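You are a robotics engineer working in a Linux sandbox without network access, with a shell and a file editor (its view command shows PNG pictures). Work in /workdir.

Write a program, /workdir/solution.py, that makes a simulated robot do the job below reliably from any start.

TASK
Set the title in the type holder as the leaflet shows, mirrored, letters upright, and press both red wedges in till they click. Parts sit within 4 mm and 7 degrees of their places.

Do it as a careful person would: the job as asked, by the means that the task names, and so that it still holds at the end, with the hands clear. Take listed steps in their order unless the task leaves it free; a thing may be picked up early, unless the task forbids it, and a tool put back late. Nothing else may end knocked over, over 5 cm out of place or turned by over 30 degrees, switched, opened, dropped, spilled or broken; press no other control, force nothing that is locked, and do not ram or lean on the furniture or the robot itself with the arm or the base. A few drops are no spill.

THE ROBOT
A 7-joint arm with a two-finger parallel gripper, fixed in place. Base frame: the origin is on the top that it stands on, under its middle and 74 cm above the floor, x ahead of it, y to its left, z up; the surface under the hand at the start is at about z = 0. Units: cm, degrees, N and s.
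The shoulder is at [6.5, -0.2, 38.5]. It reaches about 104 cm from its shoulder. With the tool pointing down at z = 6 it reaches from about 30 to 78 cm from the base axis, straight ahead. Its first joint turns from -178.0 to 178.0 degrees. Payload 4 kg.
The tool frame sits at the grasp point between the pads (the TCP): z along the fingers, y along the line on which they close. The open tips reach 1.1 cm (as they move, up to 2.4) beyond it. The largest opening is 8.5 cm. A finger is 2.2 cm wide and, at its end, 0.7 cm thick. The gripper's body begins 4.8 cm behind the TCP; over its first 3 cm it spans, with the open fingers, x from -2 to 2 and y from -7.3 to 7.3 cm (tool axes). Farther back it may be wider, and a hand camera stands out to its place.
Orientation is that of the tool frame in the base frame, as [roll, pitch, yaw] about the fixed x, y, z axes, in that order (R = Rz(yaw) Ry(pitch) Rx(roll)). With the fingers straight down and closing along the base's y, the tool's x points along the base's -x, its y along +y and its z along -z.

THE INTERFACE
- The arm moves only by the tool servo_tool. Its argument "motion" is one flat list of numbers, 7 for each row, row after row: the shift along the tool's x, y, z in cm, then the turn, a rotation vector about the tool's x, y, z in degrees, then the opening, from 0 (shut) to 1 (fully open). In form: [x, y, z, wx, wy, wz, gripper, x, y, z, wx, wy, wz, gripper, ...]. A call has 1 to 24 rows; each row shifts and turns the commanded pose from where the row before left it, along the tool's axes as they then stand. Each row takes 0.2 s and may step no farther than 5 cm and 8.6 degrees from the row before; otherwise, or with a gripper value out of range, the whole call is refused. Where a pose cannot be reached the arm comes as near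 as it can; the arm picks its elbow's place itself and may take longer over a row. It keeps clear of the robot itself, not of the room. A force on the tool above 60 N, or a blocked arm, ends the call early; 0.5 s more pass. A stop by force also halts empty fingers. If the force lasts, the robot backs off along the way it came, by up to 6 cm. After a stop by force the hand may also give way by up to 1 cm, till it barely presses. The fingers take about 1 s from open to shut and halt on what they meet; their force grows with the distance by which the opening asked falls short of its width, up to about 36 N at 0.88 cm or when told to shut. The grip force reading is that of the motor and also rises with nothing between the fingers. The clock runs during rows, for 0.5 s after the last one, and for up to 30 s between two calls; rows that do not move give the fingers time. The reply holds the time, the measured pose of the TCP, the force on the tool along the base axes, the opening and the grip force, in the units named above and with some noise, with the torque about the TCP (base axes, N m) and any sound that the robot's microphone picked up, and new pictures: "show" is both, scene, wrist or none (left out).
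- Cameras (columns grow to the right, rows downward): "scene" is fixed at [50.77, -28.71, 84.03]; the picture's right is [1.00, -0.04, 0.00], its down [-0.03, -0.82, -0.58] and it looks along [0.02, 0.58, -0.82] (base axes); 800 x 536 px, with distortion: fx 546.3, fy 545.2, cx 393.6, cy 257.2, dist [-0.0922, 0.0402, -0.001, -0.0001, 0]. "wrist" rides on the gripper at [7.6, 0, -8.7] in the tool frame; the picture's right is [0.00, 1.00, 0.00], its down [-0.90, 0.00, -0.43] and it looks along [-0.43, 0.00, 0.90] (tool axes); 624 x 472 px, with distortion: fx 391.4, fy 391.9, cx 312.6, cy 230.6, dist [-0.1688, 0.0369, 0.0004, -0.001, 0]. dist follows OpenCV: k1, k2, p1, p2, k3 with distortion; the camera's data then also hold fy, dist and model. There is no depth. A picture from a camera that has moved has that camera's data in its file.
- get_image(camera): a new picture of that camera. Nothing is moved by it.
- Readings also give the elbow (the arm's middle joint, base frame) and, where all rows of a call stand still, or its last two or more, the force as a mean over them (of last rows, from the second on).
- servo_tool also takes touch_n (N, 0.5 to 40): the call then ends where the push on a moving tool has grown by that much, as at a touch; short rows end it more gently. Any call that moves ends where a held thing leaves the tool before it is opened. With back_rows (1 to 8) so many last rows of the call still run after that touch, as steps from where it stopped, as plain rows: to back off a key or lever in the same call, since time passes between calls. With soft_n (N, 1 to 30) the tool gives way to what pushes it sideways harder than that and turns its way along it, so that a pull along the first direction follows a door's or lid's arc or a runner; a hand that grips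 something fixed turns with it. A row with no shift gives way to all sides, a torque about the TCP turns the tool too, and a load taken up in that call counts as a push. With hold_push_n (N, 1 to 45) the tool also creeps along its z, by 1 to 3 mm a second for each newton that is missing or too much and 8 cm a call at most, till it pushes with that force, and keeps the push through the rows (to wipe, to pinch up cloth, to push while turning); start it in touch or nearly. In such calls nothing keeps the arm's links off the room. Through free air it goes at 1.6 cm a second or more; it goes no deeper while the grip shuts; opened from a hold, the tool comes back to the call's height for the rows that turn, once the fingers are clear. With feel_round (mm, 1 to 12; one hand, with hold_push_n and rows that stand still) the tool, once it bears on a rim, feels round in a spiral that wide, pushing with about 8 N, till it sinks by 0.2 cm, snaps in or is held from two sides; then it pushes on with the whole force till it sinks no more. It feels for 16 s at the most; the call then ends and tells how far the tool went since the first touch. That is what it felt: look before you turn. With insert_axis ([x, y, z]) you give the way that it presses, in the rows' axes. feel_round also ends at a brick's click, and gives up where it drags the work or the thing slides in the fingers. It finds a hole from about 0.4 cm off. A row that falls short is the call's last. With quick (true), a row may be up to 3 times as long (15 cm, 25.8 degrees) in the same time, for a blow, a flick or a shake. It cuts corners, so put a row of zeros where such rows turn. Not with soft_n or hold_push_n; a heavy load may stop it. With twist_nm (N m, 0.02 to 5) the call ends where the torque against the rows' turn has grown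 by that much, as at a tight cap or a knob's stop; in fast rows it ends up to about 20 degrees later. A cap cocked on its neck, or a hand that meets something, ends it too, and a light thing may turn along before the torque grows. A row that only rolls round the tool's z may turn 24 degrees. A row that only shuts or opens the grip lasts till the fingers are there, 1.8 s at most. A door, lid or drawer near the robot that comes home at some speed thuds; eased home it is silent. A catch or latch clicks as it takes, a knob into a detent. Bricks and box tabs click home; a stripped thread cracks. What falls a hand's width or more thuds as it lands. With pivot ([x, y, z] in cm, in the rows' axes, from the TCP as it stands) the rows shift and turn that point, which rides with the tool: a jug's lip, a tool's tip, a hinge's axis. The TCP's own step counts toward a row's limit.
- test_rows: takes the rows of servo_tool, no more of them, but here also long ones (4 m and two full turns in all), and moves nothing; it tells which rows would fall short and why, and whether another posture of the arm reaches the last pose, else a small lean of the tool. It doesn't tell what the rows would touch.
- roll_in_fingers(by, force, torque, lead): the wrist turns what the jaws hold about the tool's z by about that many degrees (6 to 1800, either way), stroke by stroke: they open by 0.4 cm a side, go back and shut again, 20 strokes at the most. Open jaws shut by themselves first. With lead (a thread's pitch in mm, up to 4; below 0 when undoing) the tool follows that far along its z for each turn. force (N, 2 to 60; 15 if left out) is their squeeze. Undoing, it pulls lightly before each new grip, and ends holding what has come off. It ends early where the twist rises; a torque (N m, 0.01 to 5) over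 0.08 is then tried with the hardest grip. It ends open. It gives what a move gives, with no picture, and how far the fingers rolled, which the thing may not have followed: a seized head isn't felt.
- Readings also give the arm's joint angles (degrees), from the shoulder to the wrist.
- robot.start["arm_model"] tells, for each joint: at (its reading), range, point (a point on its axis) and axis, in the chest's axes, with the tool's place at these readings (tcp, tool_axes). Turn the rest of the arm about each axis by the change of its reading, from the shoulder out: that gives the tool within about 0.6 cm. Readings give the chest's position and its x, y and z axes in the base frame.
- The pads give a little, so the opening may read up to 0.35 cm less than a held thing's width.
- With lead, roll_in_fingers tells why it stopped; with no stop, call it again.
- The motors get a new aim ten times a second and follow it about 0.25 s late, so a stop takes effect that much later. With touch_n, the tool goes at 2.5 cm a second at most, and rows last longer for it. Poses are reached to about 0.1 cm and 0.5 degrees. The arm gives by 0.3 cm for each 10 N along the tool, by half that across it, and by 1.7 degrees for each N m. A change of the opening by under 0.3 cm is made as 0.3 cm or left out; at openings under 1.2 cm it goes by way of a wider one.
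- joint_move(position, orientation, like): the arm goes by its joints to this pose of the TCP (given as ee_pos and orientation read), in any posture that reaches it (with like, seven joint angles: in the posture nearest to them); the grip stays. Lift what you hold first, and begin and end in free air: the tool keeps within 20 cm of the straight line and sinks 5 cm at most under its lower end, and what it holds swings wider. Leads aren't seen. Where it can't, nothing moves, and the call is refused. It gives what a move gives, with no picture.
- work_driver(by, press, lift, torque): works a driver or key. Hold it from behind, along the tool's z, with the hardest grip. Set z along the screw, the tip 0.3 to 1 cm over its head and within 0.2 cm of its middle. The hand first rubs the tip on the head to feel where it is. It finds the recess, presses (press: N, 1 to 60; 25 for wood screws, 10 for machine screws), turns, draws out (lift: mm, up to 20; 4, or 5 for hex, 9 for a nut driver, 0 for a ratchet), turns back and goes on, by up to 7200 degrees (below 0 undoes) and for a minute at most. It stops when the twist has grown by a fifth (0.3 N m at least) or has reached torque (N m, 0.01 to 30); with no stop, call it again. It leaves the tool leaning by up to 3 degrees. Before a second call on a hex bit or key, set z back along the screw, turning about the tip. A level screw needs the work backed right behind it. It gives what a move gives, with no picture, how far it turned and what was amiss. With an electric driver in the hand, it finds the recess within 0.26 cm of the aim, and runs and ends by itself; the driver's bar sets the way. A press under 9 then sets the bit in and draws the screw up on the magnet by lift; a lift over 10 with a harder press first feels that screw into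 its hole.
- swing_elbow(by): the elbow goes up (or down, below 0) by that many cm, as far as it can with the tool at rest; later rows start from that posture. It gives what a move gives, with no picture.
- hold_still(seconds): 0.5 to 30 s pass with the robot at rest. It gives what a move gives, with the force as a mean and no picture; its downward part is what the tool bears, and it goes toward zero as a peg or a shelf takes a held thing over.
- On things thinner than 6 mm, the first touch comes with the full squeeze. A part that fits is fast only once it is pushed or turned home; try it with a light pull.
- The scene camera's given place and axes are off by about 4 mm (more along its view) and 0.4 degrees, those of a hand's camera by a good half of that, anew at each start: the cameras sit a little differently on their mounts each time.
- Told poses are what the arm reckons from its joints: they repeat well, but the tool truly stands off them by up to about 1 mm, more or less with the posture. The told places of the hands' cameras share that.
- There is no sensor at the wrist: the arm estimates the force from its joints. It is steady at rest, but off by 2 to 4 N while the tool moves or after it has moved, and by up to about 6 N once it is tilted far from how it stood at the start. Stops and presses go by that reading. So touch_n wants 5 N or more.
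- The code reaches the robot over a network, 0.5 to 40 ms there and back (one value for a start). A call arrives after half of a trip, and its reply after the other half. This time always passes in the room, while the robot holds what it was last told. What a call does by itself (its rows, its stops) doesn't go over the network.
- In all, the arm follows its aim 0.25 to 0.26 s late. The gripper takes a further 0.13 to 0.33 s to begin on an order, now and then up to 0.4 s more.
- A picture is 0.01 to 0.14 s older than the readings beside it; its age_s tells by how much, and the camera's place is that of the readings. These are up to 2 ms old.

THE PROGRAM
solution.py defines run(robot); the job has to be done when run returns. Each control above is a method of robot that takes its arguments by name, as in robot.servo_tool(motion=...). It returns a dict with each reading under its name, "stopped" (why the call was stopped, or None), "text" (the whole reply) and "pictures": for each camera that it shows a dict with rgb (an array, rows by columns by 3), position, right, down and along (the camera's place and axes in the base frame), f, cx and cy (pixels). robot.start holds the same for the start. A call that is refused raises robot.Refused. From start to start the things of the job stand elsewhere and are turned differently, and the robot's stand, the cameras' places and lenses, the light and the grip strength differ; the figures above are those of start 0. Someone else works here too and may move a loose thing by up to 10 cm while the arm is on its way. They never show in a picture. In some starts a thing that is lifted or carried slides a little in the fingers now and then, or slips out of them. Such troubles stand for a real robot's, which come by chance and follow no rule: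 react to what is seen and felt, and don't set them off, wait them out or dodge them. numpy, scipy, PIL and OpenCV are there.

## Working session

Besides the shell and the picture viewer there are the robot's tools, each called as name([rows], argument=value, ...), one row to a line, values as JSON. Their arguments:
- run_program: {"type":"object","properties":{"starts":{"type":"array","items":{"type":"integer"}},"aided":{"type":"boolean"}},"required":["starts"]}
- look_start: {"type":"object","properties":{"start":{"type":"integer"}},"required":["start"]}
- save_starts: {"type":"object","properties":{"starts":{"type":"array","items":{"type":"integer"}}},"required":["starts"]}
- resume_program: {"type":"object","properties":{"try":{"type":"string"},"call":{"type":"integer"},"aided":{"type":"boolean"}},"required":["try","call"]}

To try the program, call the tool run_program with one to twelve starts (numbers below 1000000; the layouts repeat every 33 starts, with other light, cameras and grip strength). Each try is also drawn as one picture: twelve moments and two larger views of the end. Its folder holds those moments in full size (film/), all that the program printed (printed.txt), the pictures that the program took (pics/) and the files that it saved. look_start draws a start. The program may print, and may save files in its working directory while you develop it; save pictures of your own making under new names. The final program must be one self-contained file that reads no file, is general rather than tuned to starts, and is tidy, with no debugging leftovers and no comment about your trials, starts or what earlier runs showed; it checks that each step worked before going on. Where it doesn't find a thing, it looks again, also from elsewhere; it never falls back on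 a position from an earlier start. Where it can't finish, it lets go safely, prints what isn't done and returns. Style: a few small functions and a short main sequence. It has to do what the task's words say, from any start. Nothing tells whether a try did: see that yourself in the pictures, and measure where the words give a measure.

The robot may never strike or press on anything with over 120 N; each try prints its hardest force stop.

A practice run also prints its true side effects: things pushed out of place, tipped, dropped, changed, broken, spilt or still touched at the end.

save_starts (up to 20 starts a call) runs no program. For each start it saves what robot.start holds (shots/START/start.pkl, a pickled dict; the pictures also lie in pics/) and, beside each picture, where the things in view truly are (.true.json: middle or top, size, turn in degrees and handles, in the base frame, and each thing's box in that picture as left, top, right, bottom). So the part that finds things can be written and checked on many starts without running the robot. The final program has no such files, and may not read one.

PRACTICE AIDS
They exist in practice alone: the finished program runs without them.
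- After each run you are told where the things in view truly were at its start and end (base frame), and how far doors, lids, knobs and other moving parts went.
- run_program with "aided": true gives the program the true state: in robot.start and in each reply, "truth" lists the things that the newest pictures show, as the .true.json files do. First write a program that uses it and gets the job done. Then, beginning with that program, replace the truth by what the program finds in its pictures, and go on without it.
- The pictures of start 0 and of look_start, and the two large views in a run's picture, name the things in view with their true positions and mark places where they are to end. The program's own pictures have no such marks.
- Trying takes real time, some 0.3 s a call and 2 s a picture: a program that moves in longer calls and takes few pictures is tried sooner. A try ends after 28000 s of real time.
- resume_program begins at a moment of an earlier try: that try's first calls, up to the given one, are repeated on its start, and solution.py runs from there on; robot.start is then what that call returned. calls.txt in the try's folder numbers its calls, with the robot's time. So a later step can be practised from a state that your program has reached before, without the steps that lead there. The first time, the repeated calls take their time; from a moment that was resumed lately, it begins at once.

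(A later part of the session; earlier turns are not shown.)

View /workdir/dev/m.png

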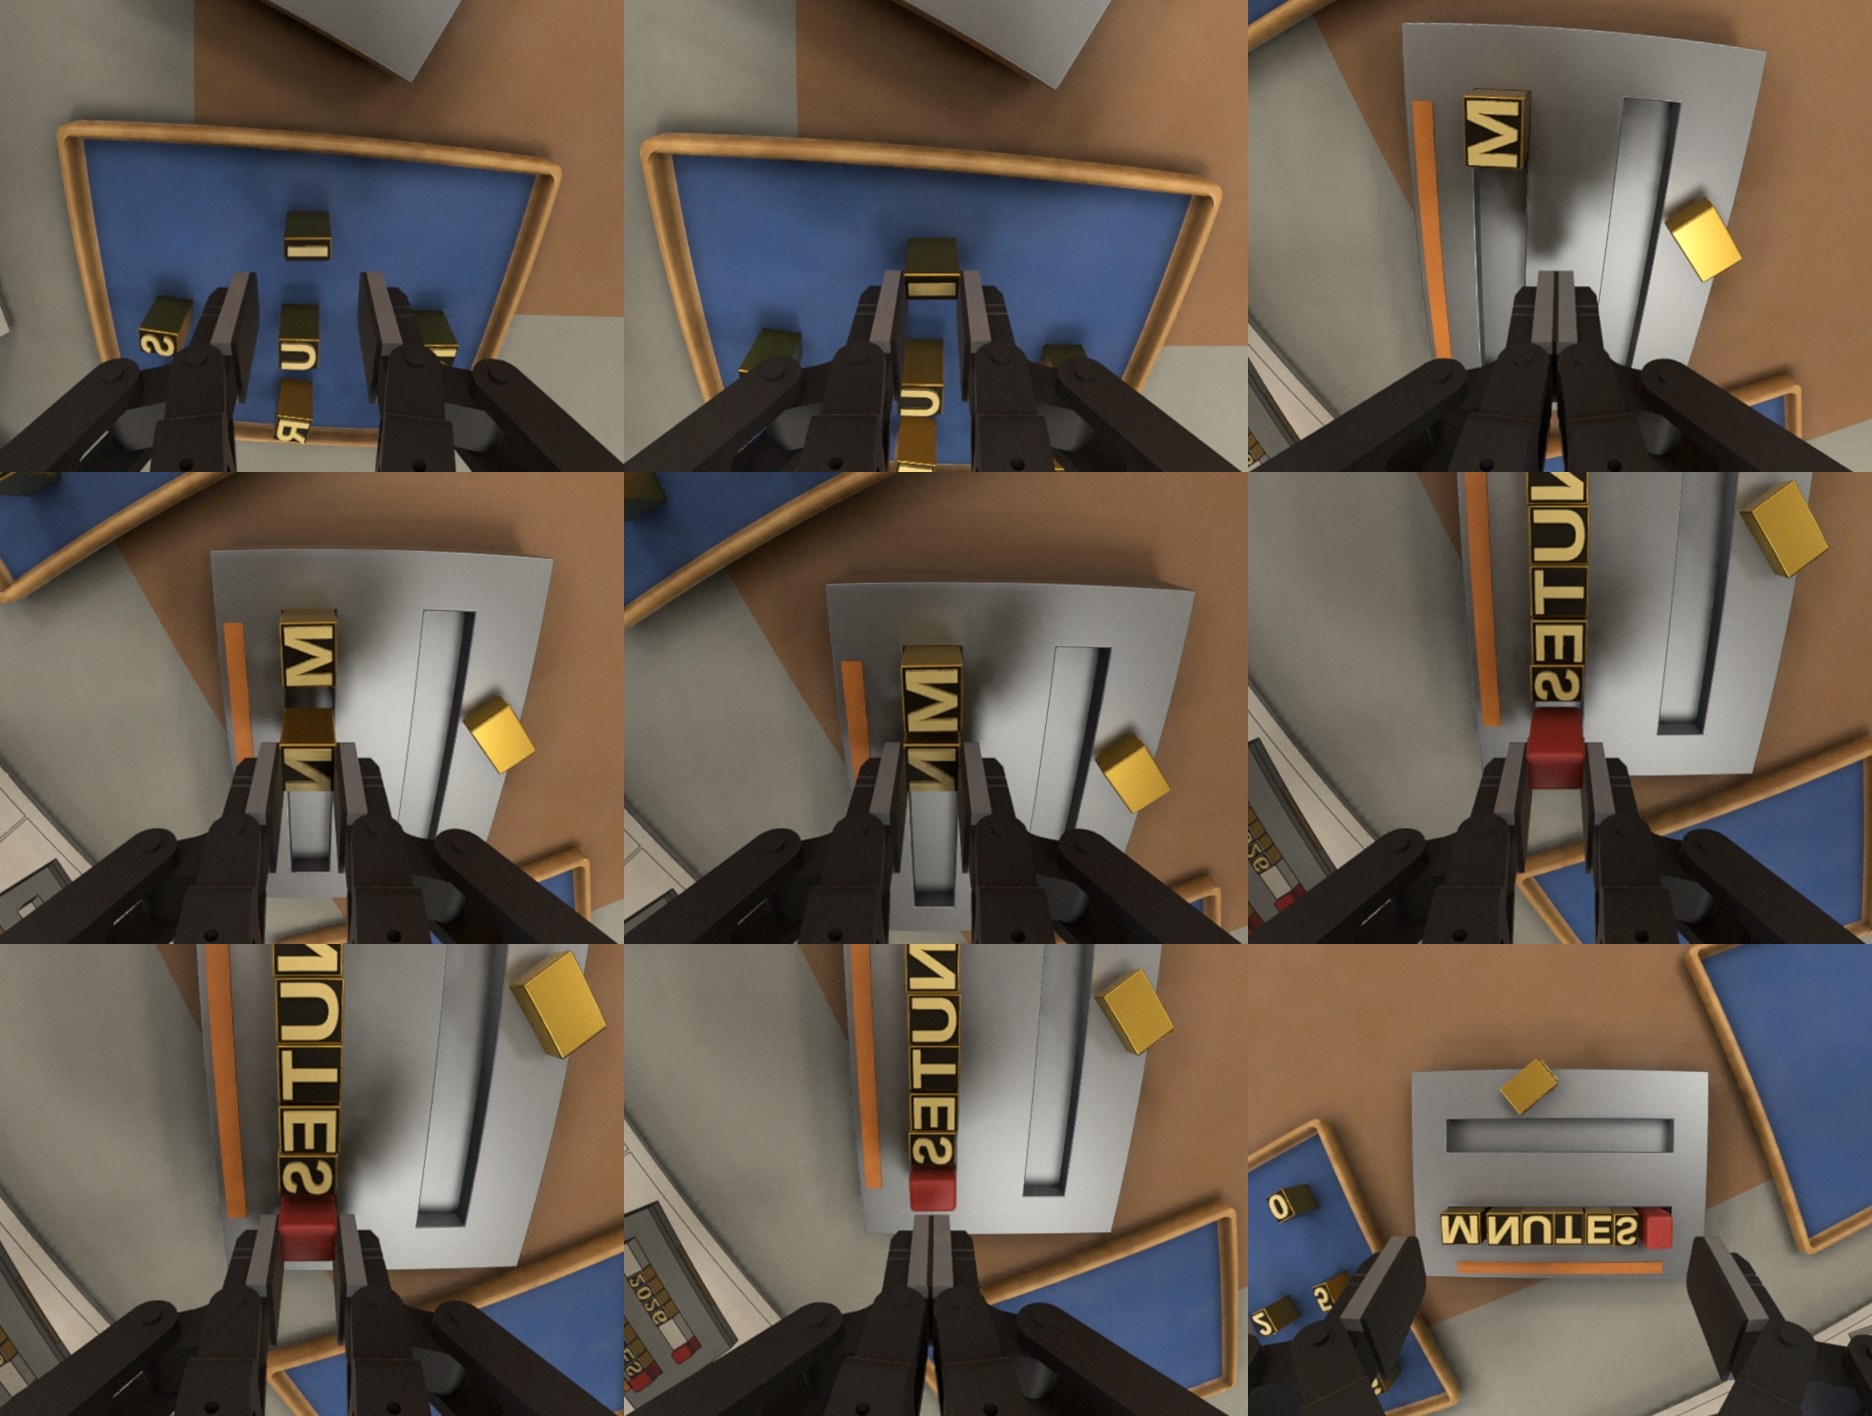

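```bash
cd /workdir && ls && ls dev runs && cat dev/base.py dev/kin.py dev/arm2.py dev/vis.py
```

```text
dev
pics
runs
shots
solution.py
start0
dev:
arm2.py
base.py
kin.py
lib.py
m.png
m0.png
m12.png
m16.png
m2.png
m4.png
m8.png
rect.py
t1.py
t2.py
t3.py
t4.py
tab.py
tab2.py
vis.py

runs:
003_start7
004_start0
005_start0
006_start0
007_start0
008_start0
009_start0
009_start1
009_start2
009_start3
009_start4
009_start5
import numpy as np, cv2, pickle, json, time
from scipy.spatial.transform import Rotation as Rot
np.set_printoptions(suppress=True,linewidth=200)
def pose(r): return np.array(r['ee_pos'],float), Rot.from_euler('xyz',r['orientation'],degrees=True).as_matrix()
def rot(ax,a): return Rot.from_euler(ax,a,degrees=True).as_matrix()
def wrap(a): return (a+180)%360-180
def down(yaw,pitch=0):
    """tool pointing down; tool -x (camera's view side) heads along yaw; pitch>0 tips the fingers back under the camera"""
    return rot('z',yaw)@np.diag([-1.,1,-1])@rot('y',pitch)
def split(R):
    z=R[:,2];ax=np.cross([0,0,-1.],z);s=np.linalg.norm(ax)
    sw=ax/s*np.arctan2(s,-z[2]) if s>1e-9 else np.zeros(3)
    Q=Rot.from_rotvec(-sw).as_matrix()@R
    return sw,np.degrees(np.arctan2(-Q[1,0],-Q[0,0]))
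def az(p): return np.degrees(np.arctan2(p[1],p[0]))
class Arm:
    def __init__(s,robot):
        s.robot=robot; s.r=robot.start; s.p,s.R=pose(s.r); s.g=1.0
    def rows(s,p,R,g,step=4.5,ang=7.5):
        s0,y0=split(s.R);s1,y1=split(R);dy=wrap(y1-y0)
        j=s.r['joint angles'][6]+dy-wrap(az(p)-az(s.p))
        if abs(j)>180 and abs(dy)>25: dy-=360*np.sign(j)
        n=max(1,int(np.ceil(max(np.linalg.norm(p-s.p)/step,(abs(dy)+np.degrees(np.linalg.norm(s1-s0)))/ang))))
        out=[];Rk=s.R
        for k in range(1,n+1):
            Rn=Rot.from_rotvec(s0+(s1-s0)*k/n).as_matrix()@down(y0+dy*k/n)
            out.append([*(Rk.T@(p-s.p)/n),*Rot.from_matrix(Rk.T@Rn).as_rotvec(degrees=True),g]);Rk=Rn
        return out
    def go(s,p,R=None,g=None,step=4.5,ang=7.5,show='none',still=0,**kw):
        p=np.array(p,float);R=s.R if R is None else R; s.g=s.g if g is None else g
        rows=s.rows(p,R,s.g,step,ang)+[[0]*6+[s.g]]*still
        while rows:
            part,rows=rows[:24],rows[24:]
            s.r=s.robot.servo_tool(motion=[float(x) for row in part for x in row],show=show if not rows else 'none',**kw)
            if s.r['stopped']: break
        q,Q=pose(s.r);e=Rot.from_matrix(Q@R.T).as_rotvec(degrees=True)
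        print('go',np.round(p,2),'err',np.round(q-p,2),np.round(e,2),'F',s.r['wrist_force'],'w',s.r['grip_width'],s.r['grip_force'],'J',s.r['joint angles'],s.r['stopped'],'t',s.r['clock'])
        bad=s.r['stopped'] or np.linalg.norm(q-p)>1 or np.linalg.norm(e)>3
        if bad: print(s.r['text'])
        s.p,s.R=(q,Q) if bad else (p,R)
        return s.r
CAM=np.array([7.6,0,-8.7])
def view(target,dist,R):
    al=R@np.array([-0.43,0,0.903])
    return np.array(target)-al*dist-R@CAM
from scipy.optimize import least_squares
class Kin:
    def __init__(s,start):
        m=start['arm_model'];c=np.array(start['chest position']);A=np.array(start['chest axes'])
        s.at=np.array(m['at']);s.lim=np.array(m['range'])
        s.pt=c+np.array(m['point'])@A;s.ax=np.array(m['axis'])@A;s.ax/=np.linalg.norm(s.ax,axis=1)[:,None]
        s.tcp=c+np.array(m['tcp'])@A;s.R0=(np.array(m['tool_axes'])@A).T
    def fk(s,q):
        Rs=Rot.from_rotvec(s.ax*np.radians(q-s.at)[:,None]).as_matrix()
        R=np.eye(3);t=np.zeros(3);pts=[];axs=[]
        for i in range(7):
            pts.append(R@s.pt[i]+t);axs.append(R@s.ax[i])
            t=t+R@(s.pt[i]-Rs[i]@s.pt[i]);R=R@Rs[i]
        return R@s.tcp+t,R@s.R0,np.array(pts),np.array(axs)
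    def ik(s,p,R,q,margin=6,n=60):
        q=np.array(q,float);lo,hi=s.lim[:,0]+margin,s.lim[:,1]-margin
        for k in range(n):
            t,Q,pts,axs=s.fk(q)
            e=np.r_[p-t,20*Rot.from_matrix(R@Q.T).as_rotvec()]
            J=np.radians(np.r_[np.cross(axs,t-pts).T,20*axs.T])
            W=np.diag([1,1,.15,1,1,1,1.])
            free=np.ones(7)
            for _ in range(3):
                Wf=W*free
                dq=Wf@J.T@np.linalg.solve(J@Wf@J.T+2e-4*np.eye(6),e)
                hit=((q<=lo)&(dq<0))|((q>=hi)&(dq>0))
                if not hit.any():break
                free[hit]=0
            if np.linalg.norm(e)<.02:return q
            q=np.clip(q+dq*min(1,25/max(1e-9,np.abs(dq).max())),lo,hi)
        return None
class Arm2(Arm):
    def __init__(s,robot):
        super().__init__(robot); s.k=Kin(robot.start)
    def plan(s,p,R):
        best=None
        for j7 in (-130,0,130):
            for j3 in (0,):
                q=s.k.ik(p,R,[-0+az(p-[6,0,0]),45,j3,95,0,40,j7])
                if q is not None:
                    c=abs(q[2])+max(0,abs(q[6])-150)+0.01*abs(q[6]-s.r['joint angles'][6])
                    if best is None or c<best[0]: best=(c,q)
        return best[1]
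    def jm(s,p,R):
        p=np.array(p,float);q=s.plan(p,R)
        t0=s.r['clock']
        s.r=s.robot.joint_move(position=p.tolist(),orientation=Rot.from_matrix(R).as_euler('xyz',degrees=True).tolist(),like=q.tolist())
        t,Q=pose(s.r)
        print('jm',np.round(p,2),'err',np.round(t-p,2),np.round(Rot.from_matrix(Q@R.T).as_rotvec(degrees=True),2),'like',q.round(),'J',s.r['joint angles'],s.r['stopped'],'dt',round(s.r['clock']-t0,1))
        s.p,s.R=p,R
    def snap(s,tag):
        r=s.go(s.p,show='wrist',still=1)
        pickle.dump({k:v for k,v in r.items()},open(tag+'.pkl','wb'))
        return r
import numpy as np, cv2, pickle
from scipy.spatial.transform import Rotation as Rot
from scipy.optimize import least_squares
np.set_printoptions(suppress=True,linewidth=200,precision=3)
def frame(p=(0,0,0),R=np.eye(3)):
    T=np.eye(4);T[:3,:3]=R;T[:3,3]=p;return T
def turn(x=0,y=0,z=0): return frame(R=Rot.from_rotvec([x,y,z],degrees=True).as_matrix())
def nudge(v): return frame(v[:3])@turn(*v[3:])
def apply(T,P): return np.asarray(P)@T[:3,:3].T+T[:3,3]
class View:
    def __init__(s,pic,fix=np.eye(4)):
        s.rgb=pic['rgb'].astype(np.float32);s.pic=pic
        s.told=frame(pic['position'],Rot.from_matrix(np.array([pic['right'],pic['down'],pic['along']]).T).as_matrix())
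        s.T=s.told@fix
    def project(s,P,T=None):
        q=apply(np.linalg.inv(s.T if T is None else T),P);x,y=q[...,0]/q[...,2],q[...,1]/q[...,2]
        k1,k2,p1,p2,k3=s.pic['dist'];r=x*x+y*y;g=1+r*(k1+r*(k2+r*k3))
        return np.stack([s.pic['cx']+s.pic['f']*(x*g+2*p1*x*y+p2*(r+2*x*x)),s.pic['cy']+s.pic['fy']*(y*g+p1*(r+2*y*y)+2*p2*x*y)],-1)
    def sample(s,uv,img=None):
        uv=uv.astype(np.float32)
        return cv2.remap(s.rgb if img is None else img,uv[...,0],uv[...,1],cv2.INTER_CUBIC,borderMode=cv2.BORDER_REPLICATE)
def outline(x0,x1,y0,y1,z,step=.4,end=.25):
    c=np.array([[x0,y0,z],[x1,y0,z],[x1,y1,z],[x0,y1,z]],float);P=[];D=[];I=[]
    for i in range(4):
        a,b=c[i],c[(i+1)%4];L=np.linalg.norm(b-a);d=(b-a)/L
        for t in np.linspace(end,L-end,max(2,int(L/step))): P.append(a+t*d);D.append(d);I.append(i)
    return np.array(P),np.array(D),np.array(I)
def find_edges(v,P,D,reach,sign):
    uv=v.project(P);t=v.project(P+.05*D)-uv;t/=np.linalg.norm(t,axis=1)[:,None];n=np.c_[-t[:,1],t[:,0]]
    s=np.arange(-reach-1,reach+1.01,.5)
    prof=np.mean([v.sample(uv[:,None]+n[:,None]*s[:,None]+k*t[:,None]) for k in (-3,-1.5,0,1.5,3)],0)
    g=prof[:,2:]-prof[:,:-2];m=np.linalg.norm(g,axis=2)
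    m=np.where(sign[:,None]!=0,np.maximum(0,sign[:,None]*g.sum(2)/1.73),m)
    k=m[:,1:-1].argmax(1)+1;i=np.arange(len(k));a,b,c=m[i,k-1],m[i,k],m[i,k+1]
    off=s[k+1]+.25*(a-c)/np.minimum(a-2*b+c,-1e-6)
    ok=(b>=a)&(b>=c)&(b>5)&(uv[:,0]>5)&(uv[:,1]>5)&(uv[:,0]<v.rgb.shape[1]-5)&(uv[:,1]<v.rgb.shape[0]-5)
    return uv+n*off[:,None],n,ok,b
```

```bash
cd /workdir && cat dev/lib.py dev/rect.py dev/t3.py dev/t4.py; cat solution.py; cat shots/0/pics/000_scene.true.json | head -c 3000
```

```text
import numpy as np, cv2, pickle, json
from scipy.spatial.transform import Rotation as Rot
def K(c): return np.array([[c['f'],0,c['cx']],[0,c['fy'],c['cy']],[0,0,1.]])
def Rc(c): return np.array([c['right'],c['down'],c['along']],float)
def rays(c,uv):
    n=cv2.undistortPointsIter(np.array(uv,float).reshape(-1,1,2),K(c),np.array(c['dist'],float),None,None,(3,40,1e-9)).reshape(-1,2)
    return np.c_[n,np.ones(len(n))]@Rc(c)
def onz(c,uv,z):
    d=rays(c,uv);p=np.array(c['position'],float)
    return p+d*((z-p[2])/d[:,2])[:,None]
def proj(c,P):
    q=(np.array(P,float).reshape(-1,3)-c['position'])@Rc(c).T
    return cv2.projectPoints(q,np.zeros(3),np.zeros(3),K(c),np.array(c['dist'],float))[0].reshape(-1,2)
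def load(png):
    c=json.load(open(png[:-4]+'.json')); c['rgb']=cv2.imread(png)[:,:,::-1].copy(); 
    for k in ('position','right','down','along','dist'): c[k]=np.array(c[k],float)
    return c
import sys; sys.path.insert(0,'dev')
from lib import *
def ortho(c,ctr,yaw,z,w,h,s):
    x,y=np.meshgrid((np.arange(w*s)+.5)/s-w/2,h/2-(np.arange(h*s)+.5)/s)
    a=np.radians(yaw)
    P=np.stack([ctr[0]+x*np.cos(a)-y*np.sin(a),ctr[1]+x*np.sin(a)+y*np.cos(a),0*x+z],-1)
    uv=proj(c,P).reshape(x.shape+(2,)).astype(np.float32)
    return cv2.remap(c['rgb'],uv[...,0],uv[...,1],cv2.INTER_CUBIC)
if __name__=='__main__':
    ims=[]
    for n in ('021','022','024'):
        c=load(f'runs/005_start0/pics/{n}_wrist.png')
        im=ortho(c,[51.2,21.7],29,2.4,19,14,40).copy()
        for k in range(-9,10): cv2.line(im,(380+k*40,0),(380+k*40,8),(255,255,0))
        ims.append(im)
        g=im.astype(float).mean(2)
        px=np.abs(np.diff(g[170:200].mean(0)));py=np.abs(np.diff(g[:,250:500].mean(1)));px2=np.abs(np.diff(g[370:400].mean(0)))
        from scipy.signal import find_peaks
        print(n,'x',np.round((find_peaks(px,height=3)[0]+1)/40-9.5,2),'x2',np.round((find_peaks(px2,height=3)[0]+1)/40-9.5,2),'y',np.round(7-(find_peaks(py,height=2)[0]+1)/40,2))
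    cv2.imwrite('dev/m2.png',np.hstack(ims[:2])[:,:,::-1])
exec(open('dev/vis.py').read())
def ld(n,run='006_start0'): return pickle.load(open(f'runs/{run}/{n}.pkl','rb'))['pictures']['wrist']
V=[View(ld(f'cal{i}')) for i in range(6)]
def model(g,base=None):
    L,w,y1,y2,sl,s0,s1,sx=g
    R=[(-8.5,8.5,-6,6),(-L/2+sx,L/2+sx,y1-w/2,y1+w/2),(-L/2+sx,L/2+sx,y2-w/2,y2+w/2),(-sl/2,sl/2,s0,s1)]
    return R
g0=np.array([12.95,1.92,2.85,-2.15,12,5.15,5.85,0])
O=[outline(*r,0) for r in model(g0)]
P0=np.vstack([o[0] for o in O]);D=np.vstack([o[1] for o in O]);I=np.concatenate([o[2]+4*k for k,o in enumerate(O)])
sign=np.where((I>=4)&(I<12),1,0)
def pts(g):
    P=P0.copy();d=np.array(model(g))-np.array(model(g0))
    for k in range(4):
        P[I==4*k,1]+=d[k,2];P[I==4*k+1,0]+=d[k,1];P[I==4*k+2,1]+=d[k,3];P[I==4*k+3,0]+=d[k,0]
    return P
x=np.r_[np.zeros(6),51.2,21.7,29,g0]
def H(x): return frame([x[6],x[7],2.4])@turn(z=x[8])
for reach in (9,6,4,3,2,2):
    obs=[]
    for v in V:
        v.T=v.told@nudge(x[:6]);obs.append(find_edges(v,apply(H(x),pts(x[9:])),D@H(x)[:3,:3].T,reach,sign))
    def res(x):
        W=apply(H(x),pts(x[9:]))
        return np.concatenate([(((v.project(W,v.told@nudge(x[:6]))-u)*n).sum(1))[ok] for v,(u,n,ok,b) in zip(V,obs)])
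    r=least_squares(res,x,loss='cauchy',f_scale=.4);x=r.x
    print(reach,x,np.median(np.abs(r.fun)),len(r.fun))
W=apply(H(x),pts(x[9:]));ims=[]
for v,(u,n,ok,b) in zip(V,obs):
    e=((v.project(W,v.told@nudge(x[:6]))-u)*n).sum(1)
    print(np.array([np.median(e[ok&(I==k)]) if (ok&(I==k)).any() else np.nan for k in range(16)]).round(2))
    rr=least_squares(lambda y:(((v.project(apply(H(np.r_[x[:6],y]),pts(x[9:])),v.told@nudge(x[:6]))-u)*n).sum(1))[ok],x[6:9],loss='cauchy',f_scale=.4);print('   ',rr.x-x[6:9])
    im=v.rgb.astype(np.uint8).copy()
    for p,o,ee in zip(u,ok,e):
        if o: cv2.circle(im,tuple(np.round(p).astype(int)),1,(0,255,0) if abs(ee)<.7 else (255,0,0),-1)
    ims.append(im)
cv2.imwrite('dev/m.png',np.vstack([np.hstack(ims[:3]),np.hstack(ims[3:])])[:,:,::-1])
exec(open('dev/vis.py').read())
import json,glob
fix=nudge(np.array([0.335,-0.002,-0.263,0.143,-0.467,0.096]))
T={}
for t in json.load(open('shots/0/pics/000_scene.true.json'))['things']: T.setdefault(t['name'].split()[1],t)
T['r']=dict(centre=[34.3,0.9,1.9],yaw=47,size=[1.6,1.8,2.8])
pics=[]
for f in sorted(glob.glob('runs/008_start0/gl*.pkl'))+['runs/006_start0/w2.pkl','runs/006_start0/w0.pkl']:
    d=pickle.load(open(f,'rb'));pics.append(d['pictures']['wrist'])
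    for t in d['truth']:
        if t['name'].split()[1] in('five','r'): T[t['name'].split()[1]]=t
print({k:(t['centre'],t['yaw'],t['size']) for k,t in T.items() if k in('r','five')})
out=[];G={}
for k in 'm i n u t e s r two zero six five'.split():
    t=T[k];P=frame([*t['centre'][:2],3.3])@turn(z=t['yaw']);best=[]
    for pic in pics:
        v=View(pic,fix);uv=v.project(P[:3,3]);d=P[:3,3]-v.T[:3,3]
        if 40<uv[0]<584 and 30<uv[1]<(290 if abs(uv[0]-312)>100 else 430): best.append((-d[2]/(d@d),v))
    best.sort(key=lambda b:-b[0]);col=[]
    x,y=np.meshgrid(np.arange(-130,130)/100+.005,-np.arange(-110,110)/100-.005)
    for _,v in best[:1]:
        col.append(v.sample(v.project(apply(P,np.stack([x,y,0*x],-1)))))
    G[k]=(P,[b[1].pic for b in best[:3]],t['size'][0])
    out.append(col[0] if col else np.zeros((220,260,3)))
pickle.dump(G,open('dev/glyphviews.pkl','wb'))
cv2.imwrite('dev/m.png',np.clip(np.vstack([np.hstack(out[:6]),np.hstack(out[6:])])[:,:,::-1],0,255).astype(np.uint8))
import numpy as np, cv2, pickle, json, time
from scipy.spatial.transform import Rotation as Rot
np.set_printoptions(suppress=True,linewidth=200)
def pose(r): return np.array(r['ee_pos'],float), Rot.from_euler('xyz',r['orientation'],degrees=True).as_matrix()
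def rot(ax,a): return Rot.from_euler(ax,a,degrees=True).as_matrix()
def wrap(a): return (a+180)%360-180
def down(yaw,pitch=0):
    """tool pointing down; tool -x (camera's view side) heads along yaw; pitch>0 tips the fingers back under the camera"""
    return rot('z',yaw)@np.diag([-1.,1,-1])@rot('y',pitch)
def split(R):
    z=R[:,2];ax=np.cross([0,0,-1.],z);s=np.linalg.norm(ax)
    sw=ax/s*np.arctan2(s,-z[2]) if s>1e-9 else np.zeros(3)
    Q=Rot.from_rotvec(-sw).as_matrix()@R
    return sw,np.degrees(np.arctan2(-Q[1,0],-Q[0,0]))
def az(p): return np.degrees(np.arctan2(p[1],p[0]))
class Arm:
    def __init__(s,robot):
        s.robot=robot; s.r=robot.start; s.p,s.R=pose(s.r); s.g=1.0
    def rows(s,p,R,g,step=4.5,ang=7.5):
        s0,y0=split(s.R);s1,y1=split(R);dy=wrap(y1-y0)
        j=s.r['joint angles'][6]+dy-wrap(az(p)-az(s.p))
        if abs(j)>180 and abs(dy)>25: dy-=360*np.sign(j)
        n=max(1,int(np.ceil(max(np.linalg.norm(p-s.p)/step,(abs(dy)+np.degrees(np.linalg.norm(s1-s0)))/ang))))
        out=[];Rk=s.R
        for k in range(1,n+1):
            Rn=Rot.from_rotvec(s0+(s1-s0)*k/n).as_matrix()@down(y0+dy*k/n)
            out.append([*(Rk.T@(p-s.p)/n),*Rot.from_matrix(Rk.T@Rn).as_rotvec(degrees=True),g]);Rk=Rn
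        return out
    def go(s,p,R=None,g=None,step=4.5,ang=7.5,show='none',still=0,**kw):
        p=np.array(p,float);R=s.R if R is None else R; s.g=s.g if g is None else g
        rows=s.rows(p,R,s.g,step,ang)+[[0]*6+[s.g]]*still
        while rows:
            part,rows=rows[:24],rows[24:]
            s.r=s.robot.servo_tool(motion=[float(x) for row in part for x in row],show=show if not rows else 'none',**kw)
            if s.r['stopped']: break
        q,Q=pose(s.r);e=Rot.from_matrix(Q@R.T).as_rotvec(degrees=True)
        0 and print('go',np.round(p,2),'err',np.round(q-p,2),np.round(e,2),'F',s.r['wrist_force'],'w',s.r['grip_width'],s.r['grip_force'],'J',s.r['joint angles'],s.r['stopped'],'t',s.r['clock'])
        bad=s.r['stopped'] or np.linalg.norm(q-p)>1 or np.linalg.norm(e)>3
        pass
        s.p,s.R=(q,Q) if bad else (p,R)
        return s.r
CAM=np.array([7.6,0,-8.7])
def view(target,dist,R):
    al=R@np.array([-0.43,0,0.903])
    return np.array(target)-al*dist-R@CAM
from scipy.optimize import least_squares
class Kin:
    def __init__(s,start):
        m=start['arm_model'];c=np.array(start['chest position']);A=np.array(start['chest axes'])
        s.at=np.array(m['at']);s.lim=np.array(m['range'])
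        s.pt=c+np.array(m['point'])@A;s.ax=np.array(m['axis'])@A;s.ax/=np.linalg.norm(s.ax,axis=1)[:,None]
        s.tcp=c+np.array(m['tcp'])@A;s.R0=(np.array(m['tool_axes'])@A).T
    def fk(s,q):
        Rs=Rot.from_rotvec(s.ax*np.radians(q-s.at)[:,None]).as_matrix()
        R=np.eye(3);t=np.zeros(3);pts=[];axs=[]
        for i in range(7):
            pts.append(R@s.pt[i]+t);axs.append(R@s.ax[i])
            t=t+R@(s.pt[i]-Rs[i]@s.pt[i]);R=R@Rs[i]
        return R@s.tcp+t,R@s.R0,np.array(pts),np.array(axs)
    def ik(s,p,R,q,margin=6,n=60):
        q=np.array(q,float);lo,hi=s.lim[:,0]+margin,s.lim[:,1]-margin
        for k in range(n):
            t,Q,pts,axs=s.fk(q)
            e=np.r_[p-t,20*Rot.from_matrix(R@Q.T).as_rotvec()]
            J=np.radians(np.r_[np.cross(axs,t-pts).T,20*axs.T])
            W=np.diag([1,1,.15,1,1,1,1.])
            free=np.ones(7)
            for _ in range(3):
                Wf=W*free
                dq=Wf@J.T@np.linalg.solve(J@Wf@J.T+2e-4*np.eye(6),e)
                hit=((q<=lo)&(dq<0))|((q>=hi)&(dq>0))
                if not hit.any():break
                free[hit]=0
            if np.linalg.norm(e)<.02:return q
            q=np.clip(q+dq*min(1,25/max(1e-9,np.abs(dq).max())),lo,hi)
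        return None
class Arm2(Arm):
    def __init__(s,robot):
        super().__init__(robot); s.k=Kin(robot.start)
    def plan(s,p,R):
        best=None
        for j7 in (-130,0,130):
            for j3 in (0,):
                q=s.k.ik(p,R,[-0+az(p-[6,0,0]),45,j3,95,0,40,j7])
                if q is not None:
                    c=abs(q[2])+max(0,abs(q[6])-150)+0.01*abs(q[6]-s.r['joint angles'][6])
                    if best is None or c<best[0]: best=(c,q)
        return best[1]
    def jm(s,p,R):
        p=np.array(p,float);q=s.plan(p,R)
        t0=s.r['clock']
        s.r=s.robot.joint_move(position=p.tolist(),orientation=Rot.from_matrix(R).as_euler('xyz',degrees=True).tolist(),like=q.tolist())
        t,Q=pose(s.r)
        0 and print('jm',np.round(p,2),'err',np.round(t-p,2),np.round(Rot.from_matrix(Q@R.T).as_rotvec(degrees=True),2),'like',q.round(),'J',s.r['joint angles'],s.r['stopped'],'dt',round(s.r['clock']-t0,1))
        s.p,s.R=p,R
    def snap(s,tag):
        r=s.go(s.p,show='wrist',still=1)
        pickle.dump({k:v for k,v in r.items()},open(tag+'.pkl','wb'))
        return r
def run(robot):
    a=Arm2(robot)
    a.go(a.p+[0,0,34-a.p[2]])
    T=[t for t in robot.start['truth'] if ' type' in t['name'] and 27<np.hypot(t['centre'][0]-6,t['centre'][1])<67]
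    H=np.array(robot.start['truth'][0]['centre'])
    a.jm([H[0],H[1],34],down(az(H)+180))
    for k,t in enumerate(T):
        gentle=k%2
        def rel():
            L=[u for u in a.r.get('truth',[]) if u['name']==t['name']]
            if not L: return None
            p,R=pose(a.r);u=min(L,key=lambda u:np.linalg.norm(u['centre']-p))
            return (R.T@(u['centre']-p)).round(1).tolist(),u['tilt']
        top=t['foot_top_z'][1];g=np.array([*t['centre'][:2],top-1.3+2.38]);R=down(t['yaw']+180,0)
        a.g=3.4/8.5
        try: a.jm(g+[0,0,12],R)
        except TypeError: continue
        a.go(g+[0,0,2.5],R,still=1)
        a.go(g,step=1,touch_n=8)
        a.go(g,g=1.3/8.5 if gentle else 0,still=6,show='wrist')
        log=[t['name'],'gentle' if gentle else 'brisk',a.r['grip_force'],rel()]
        st=1.0 if gentle else 4.5
        for n,p in (('up',g+[0,0,6]),('out',np.r_[H[:2],g[2]+6]),('back',g+[0,0,6]),('down',g+[0,0,0.1])):
            t0=a.r['clock'];a.go(p,step=st*(2 if gentle and n in('out','back') else 1),show='wrist' if n=='back' else 'none')
            log+=[n,rel()]
            if a.r['stopped']: log+=[a.r['stopped'][:50],round(a.r['clock']-t0,1),a.r.get('heard')];break
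        print(round(a.r['clock']),*log)
        a.go(a.p,g=3/8.5,still=4);a.go([*a.p[:2],16])
{"time_s": 0.0, "things": [{"name": "type holder", "centre": [51.2, 21.7, 1.2], "size": [17.0, 12.0, 2.4], "yaw": 29.0, "tilt": 0, "foot_top_z": [0.0, 2.4], "box": [328, 247, 447, 344]}, {"name": "letter m type", "centre": [35.6, 12.9, 1.9], "size": [2.2, 1.8, 2.8], "yaw": 55.0, "tilt": 0, "foot_top_z": [0.5, 3.3], "box": [286, 328, 305, 350]}, {"name": "letter i type", "centre": [40.6, 9.2, 1.9], "size": [1.0, 1.8, 2.8], "yaw": 58.0, "tilt": 0, "foot_top_z": [0.5, 3.3], "box": [318, 351, 331, 367]}, {"name": "letter n type", "centre": [42.4, 1.3, 1.9], "size": [1.8, 1.8, 2.8], "yaw": 55.0, "tilt": 0, "foot_top_z": [0.5, 3.3], "box": [326, 395, 344, 416]}, {"name": "letter u type", "centre": [37.5, 5.1, 1.9], "size": [1.7, 1.8, 2.8], "yaw": 56.0, "tilt": 0, "foot_top_z": [0.5, 3.3], "box": [295, 374, 313, 393]}, {"name": "letter t type", "centre": [29.4, 4.6, 1.9], "size": [1.6, 1.8, 2.8], "yaw": 58.0, "tilt": 0, "foot_top_z": [0.5, 3.3], "box": [244, 378, 262, 397]}, {"name": "letter e type", "centre": [39.3, -2.8, 1.9], "size": [1.5, 1.8, 2.8], "yaw": 49.0, "tilt": 0, "foot_top_z": [0.5, 3.3], "box": [305, 422, 322, 441]}, {"name": "letter s type", "centre": [32.5, 8.8, 1.9], "size": [1.4, 1.8, 2.8], "yaw": 49.0, "tilt": 0, "foot_top_z": [0.5, 3.3], "box": [267, 354, 283, 372]}, {"name": "spacer block", "centre": [58.3, 43.2, 1.8], "size": [2.9, 1.8, 2.5], "yaw": 56.0, "tilt": 0, "foot_top_z": [0.5, 3.0], "box": [412, 189, 427, 210]}, {"name": "figure two type", "centre": [61.4, 47.3, 1.9], "size": [1.2, 1.8, 2.8], "yaw": 58.0, "tilt": 0, "foot_top_z": [0.5, 3.3], "box": [428, 175, 440, 191]}, {"name": "figure zero type", "centre": [65.1, 31.6, 1.9], "size": [1.4, 1.8, 2.8], "yaw":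 56.0, "tilt": 0, "foot_top_z": [0.5, 3.3], "box": [454, 236, 466, 253]}, {"name": "figure two type", "centre": [63.3, 39.5, 1.9], "size": [1.2, 1.8, 2.8], "yaw": 55.0, "tilt": 0, "foot_top_z": [0.5, 3.3], "box": [440, 204, 452, 220]}, {"name": "figure six type", "centre": [55.2, 39.0, 1.9], "size": [1.5, 1.8, 2.8], "yaw": 47.0, "tilt": 0, "foot_top_z": [0.5, 3.3], "box": [399, 207, 411, 224]}, {"name": "spacer block", "centre": [66.4, 43.6, 1.8], "size": [2.9, 1.8, 2.5], "yaw": 47.0, "tilt": 0, "foot_top_z": [0.5, 3.0], "box": [451, 187, 468, 206]}, {"name": "locking wedge", "centre": [68.2, 35.7, 2.2], "size": [1.4, 1.8, 3.4], "yaw": 53.0, "tilt": 0, "foot_top_z": [0.5, 3.9], "box": [468, 217, 480, 234]}, {"name": "locking wedge", "centre": [79.0, 46.3, 0.7], "size": [1.4, 1.8, 3.4], "yaw": -16.0, "tilt": 90, "foot_top_z": [0.0, 1.4], "box": [510, 182, 527, 195]}]}
```

View /workdir/start0/pics/000_scene.png

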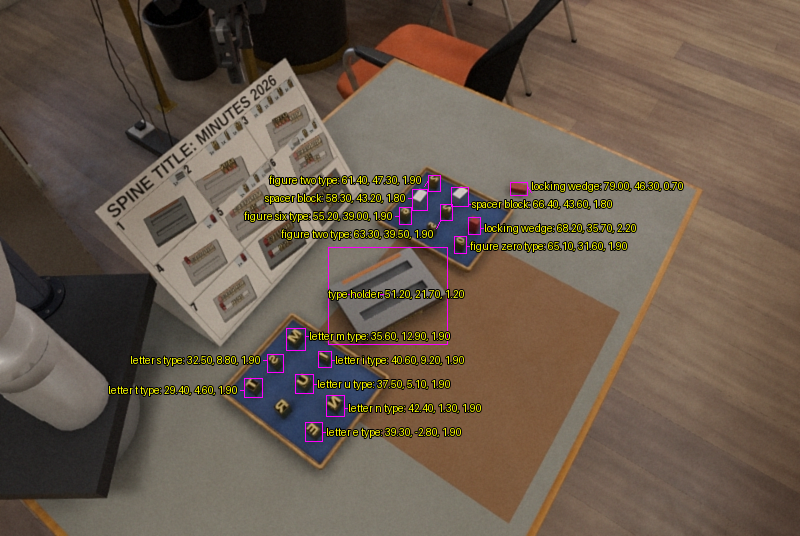

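```bash
cd /workdir && sed -i "s/^T\['r'\]=.*/T['r']=dict(centre=[34.3,0.9,1.9],yaw=47,size=[1.6,1.8,2.8]);T['five']=dict(centre=[60.3,35.3,1.9],yaw=49,size=[1.4,1.8,2.8])/" dev/t4.py && python dev/t4.py && python - <<'E'
import cv2,numpy as np
ims=[cv2.resize(cv2.imread(f'/workdir/shots/{k}/pics/000_scene.png'),(533,357),interpolation=cv2.INTER_AREA) for k in range(1,13)]
cv2.imwrite('/workdir/dev/m2.png',np.vstack([np.hstack(ims[i:i+3]) for i in range(0,12,3)]))
E
```

```text
{'r': ([34.3, 0.9, 1.9], 47, [1.6, 1.8, 2.8]), 'five': ([60.3, 35.3, 1.9], 49, [1.4, 1.8, 2.8])}
```

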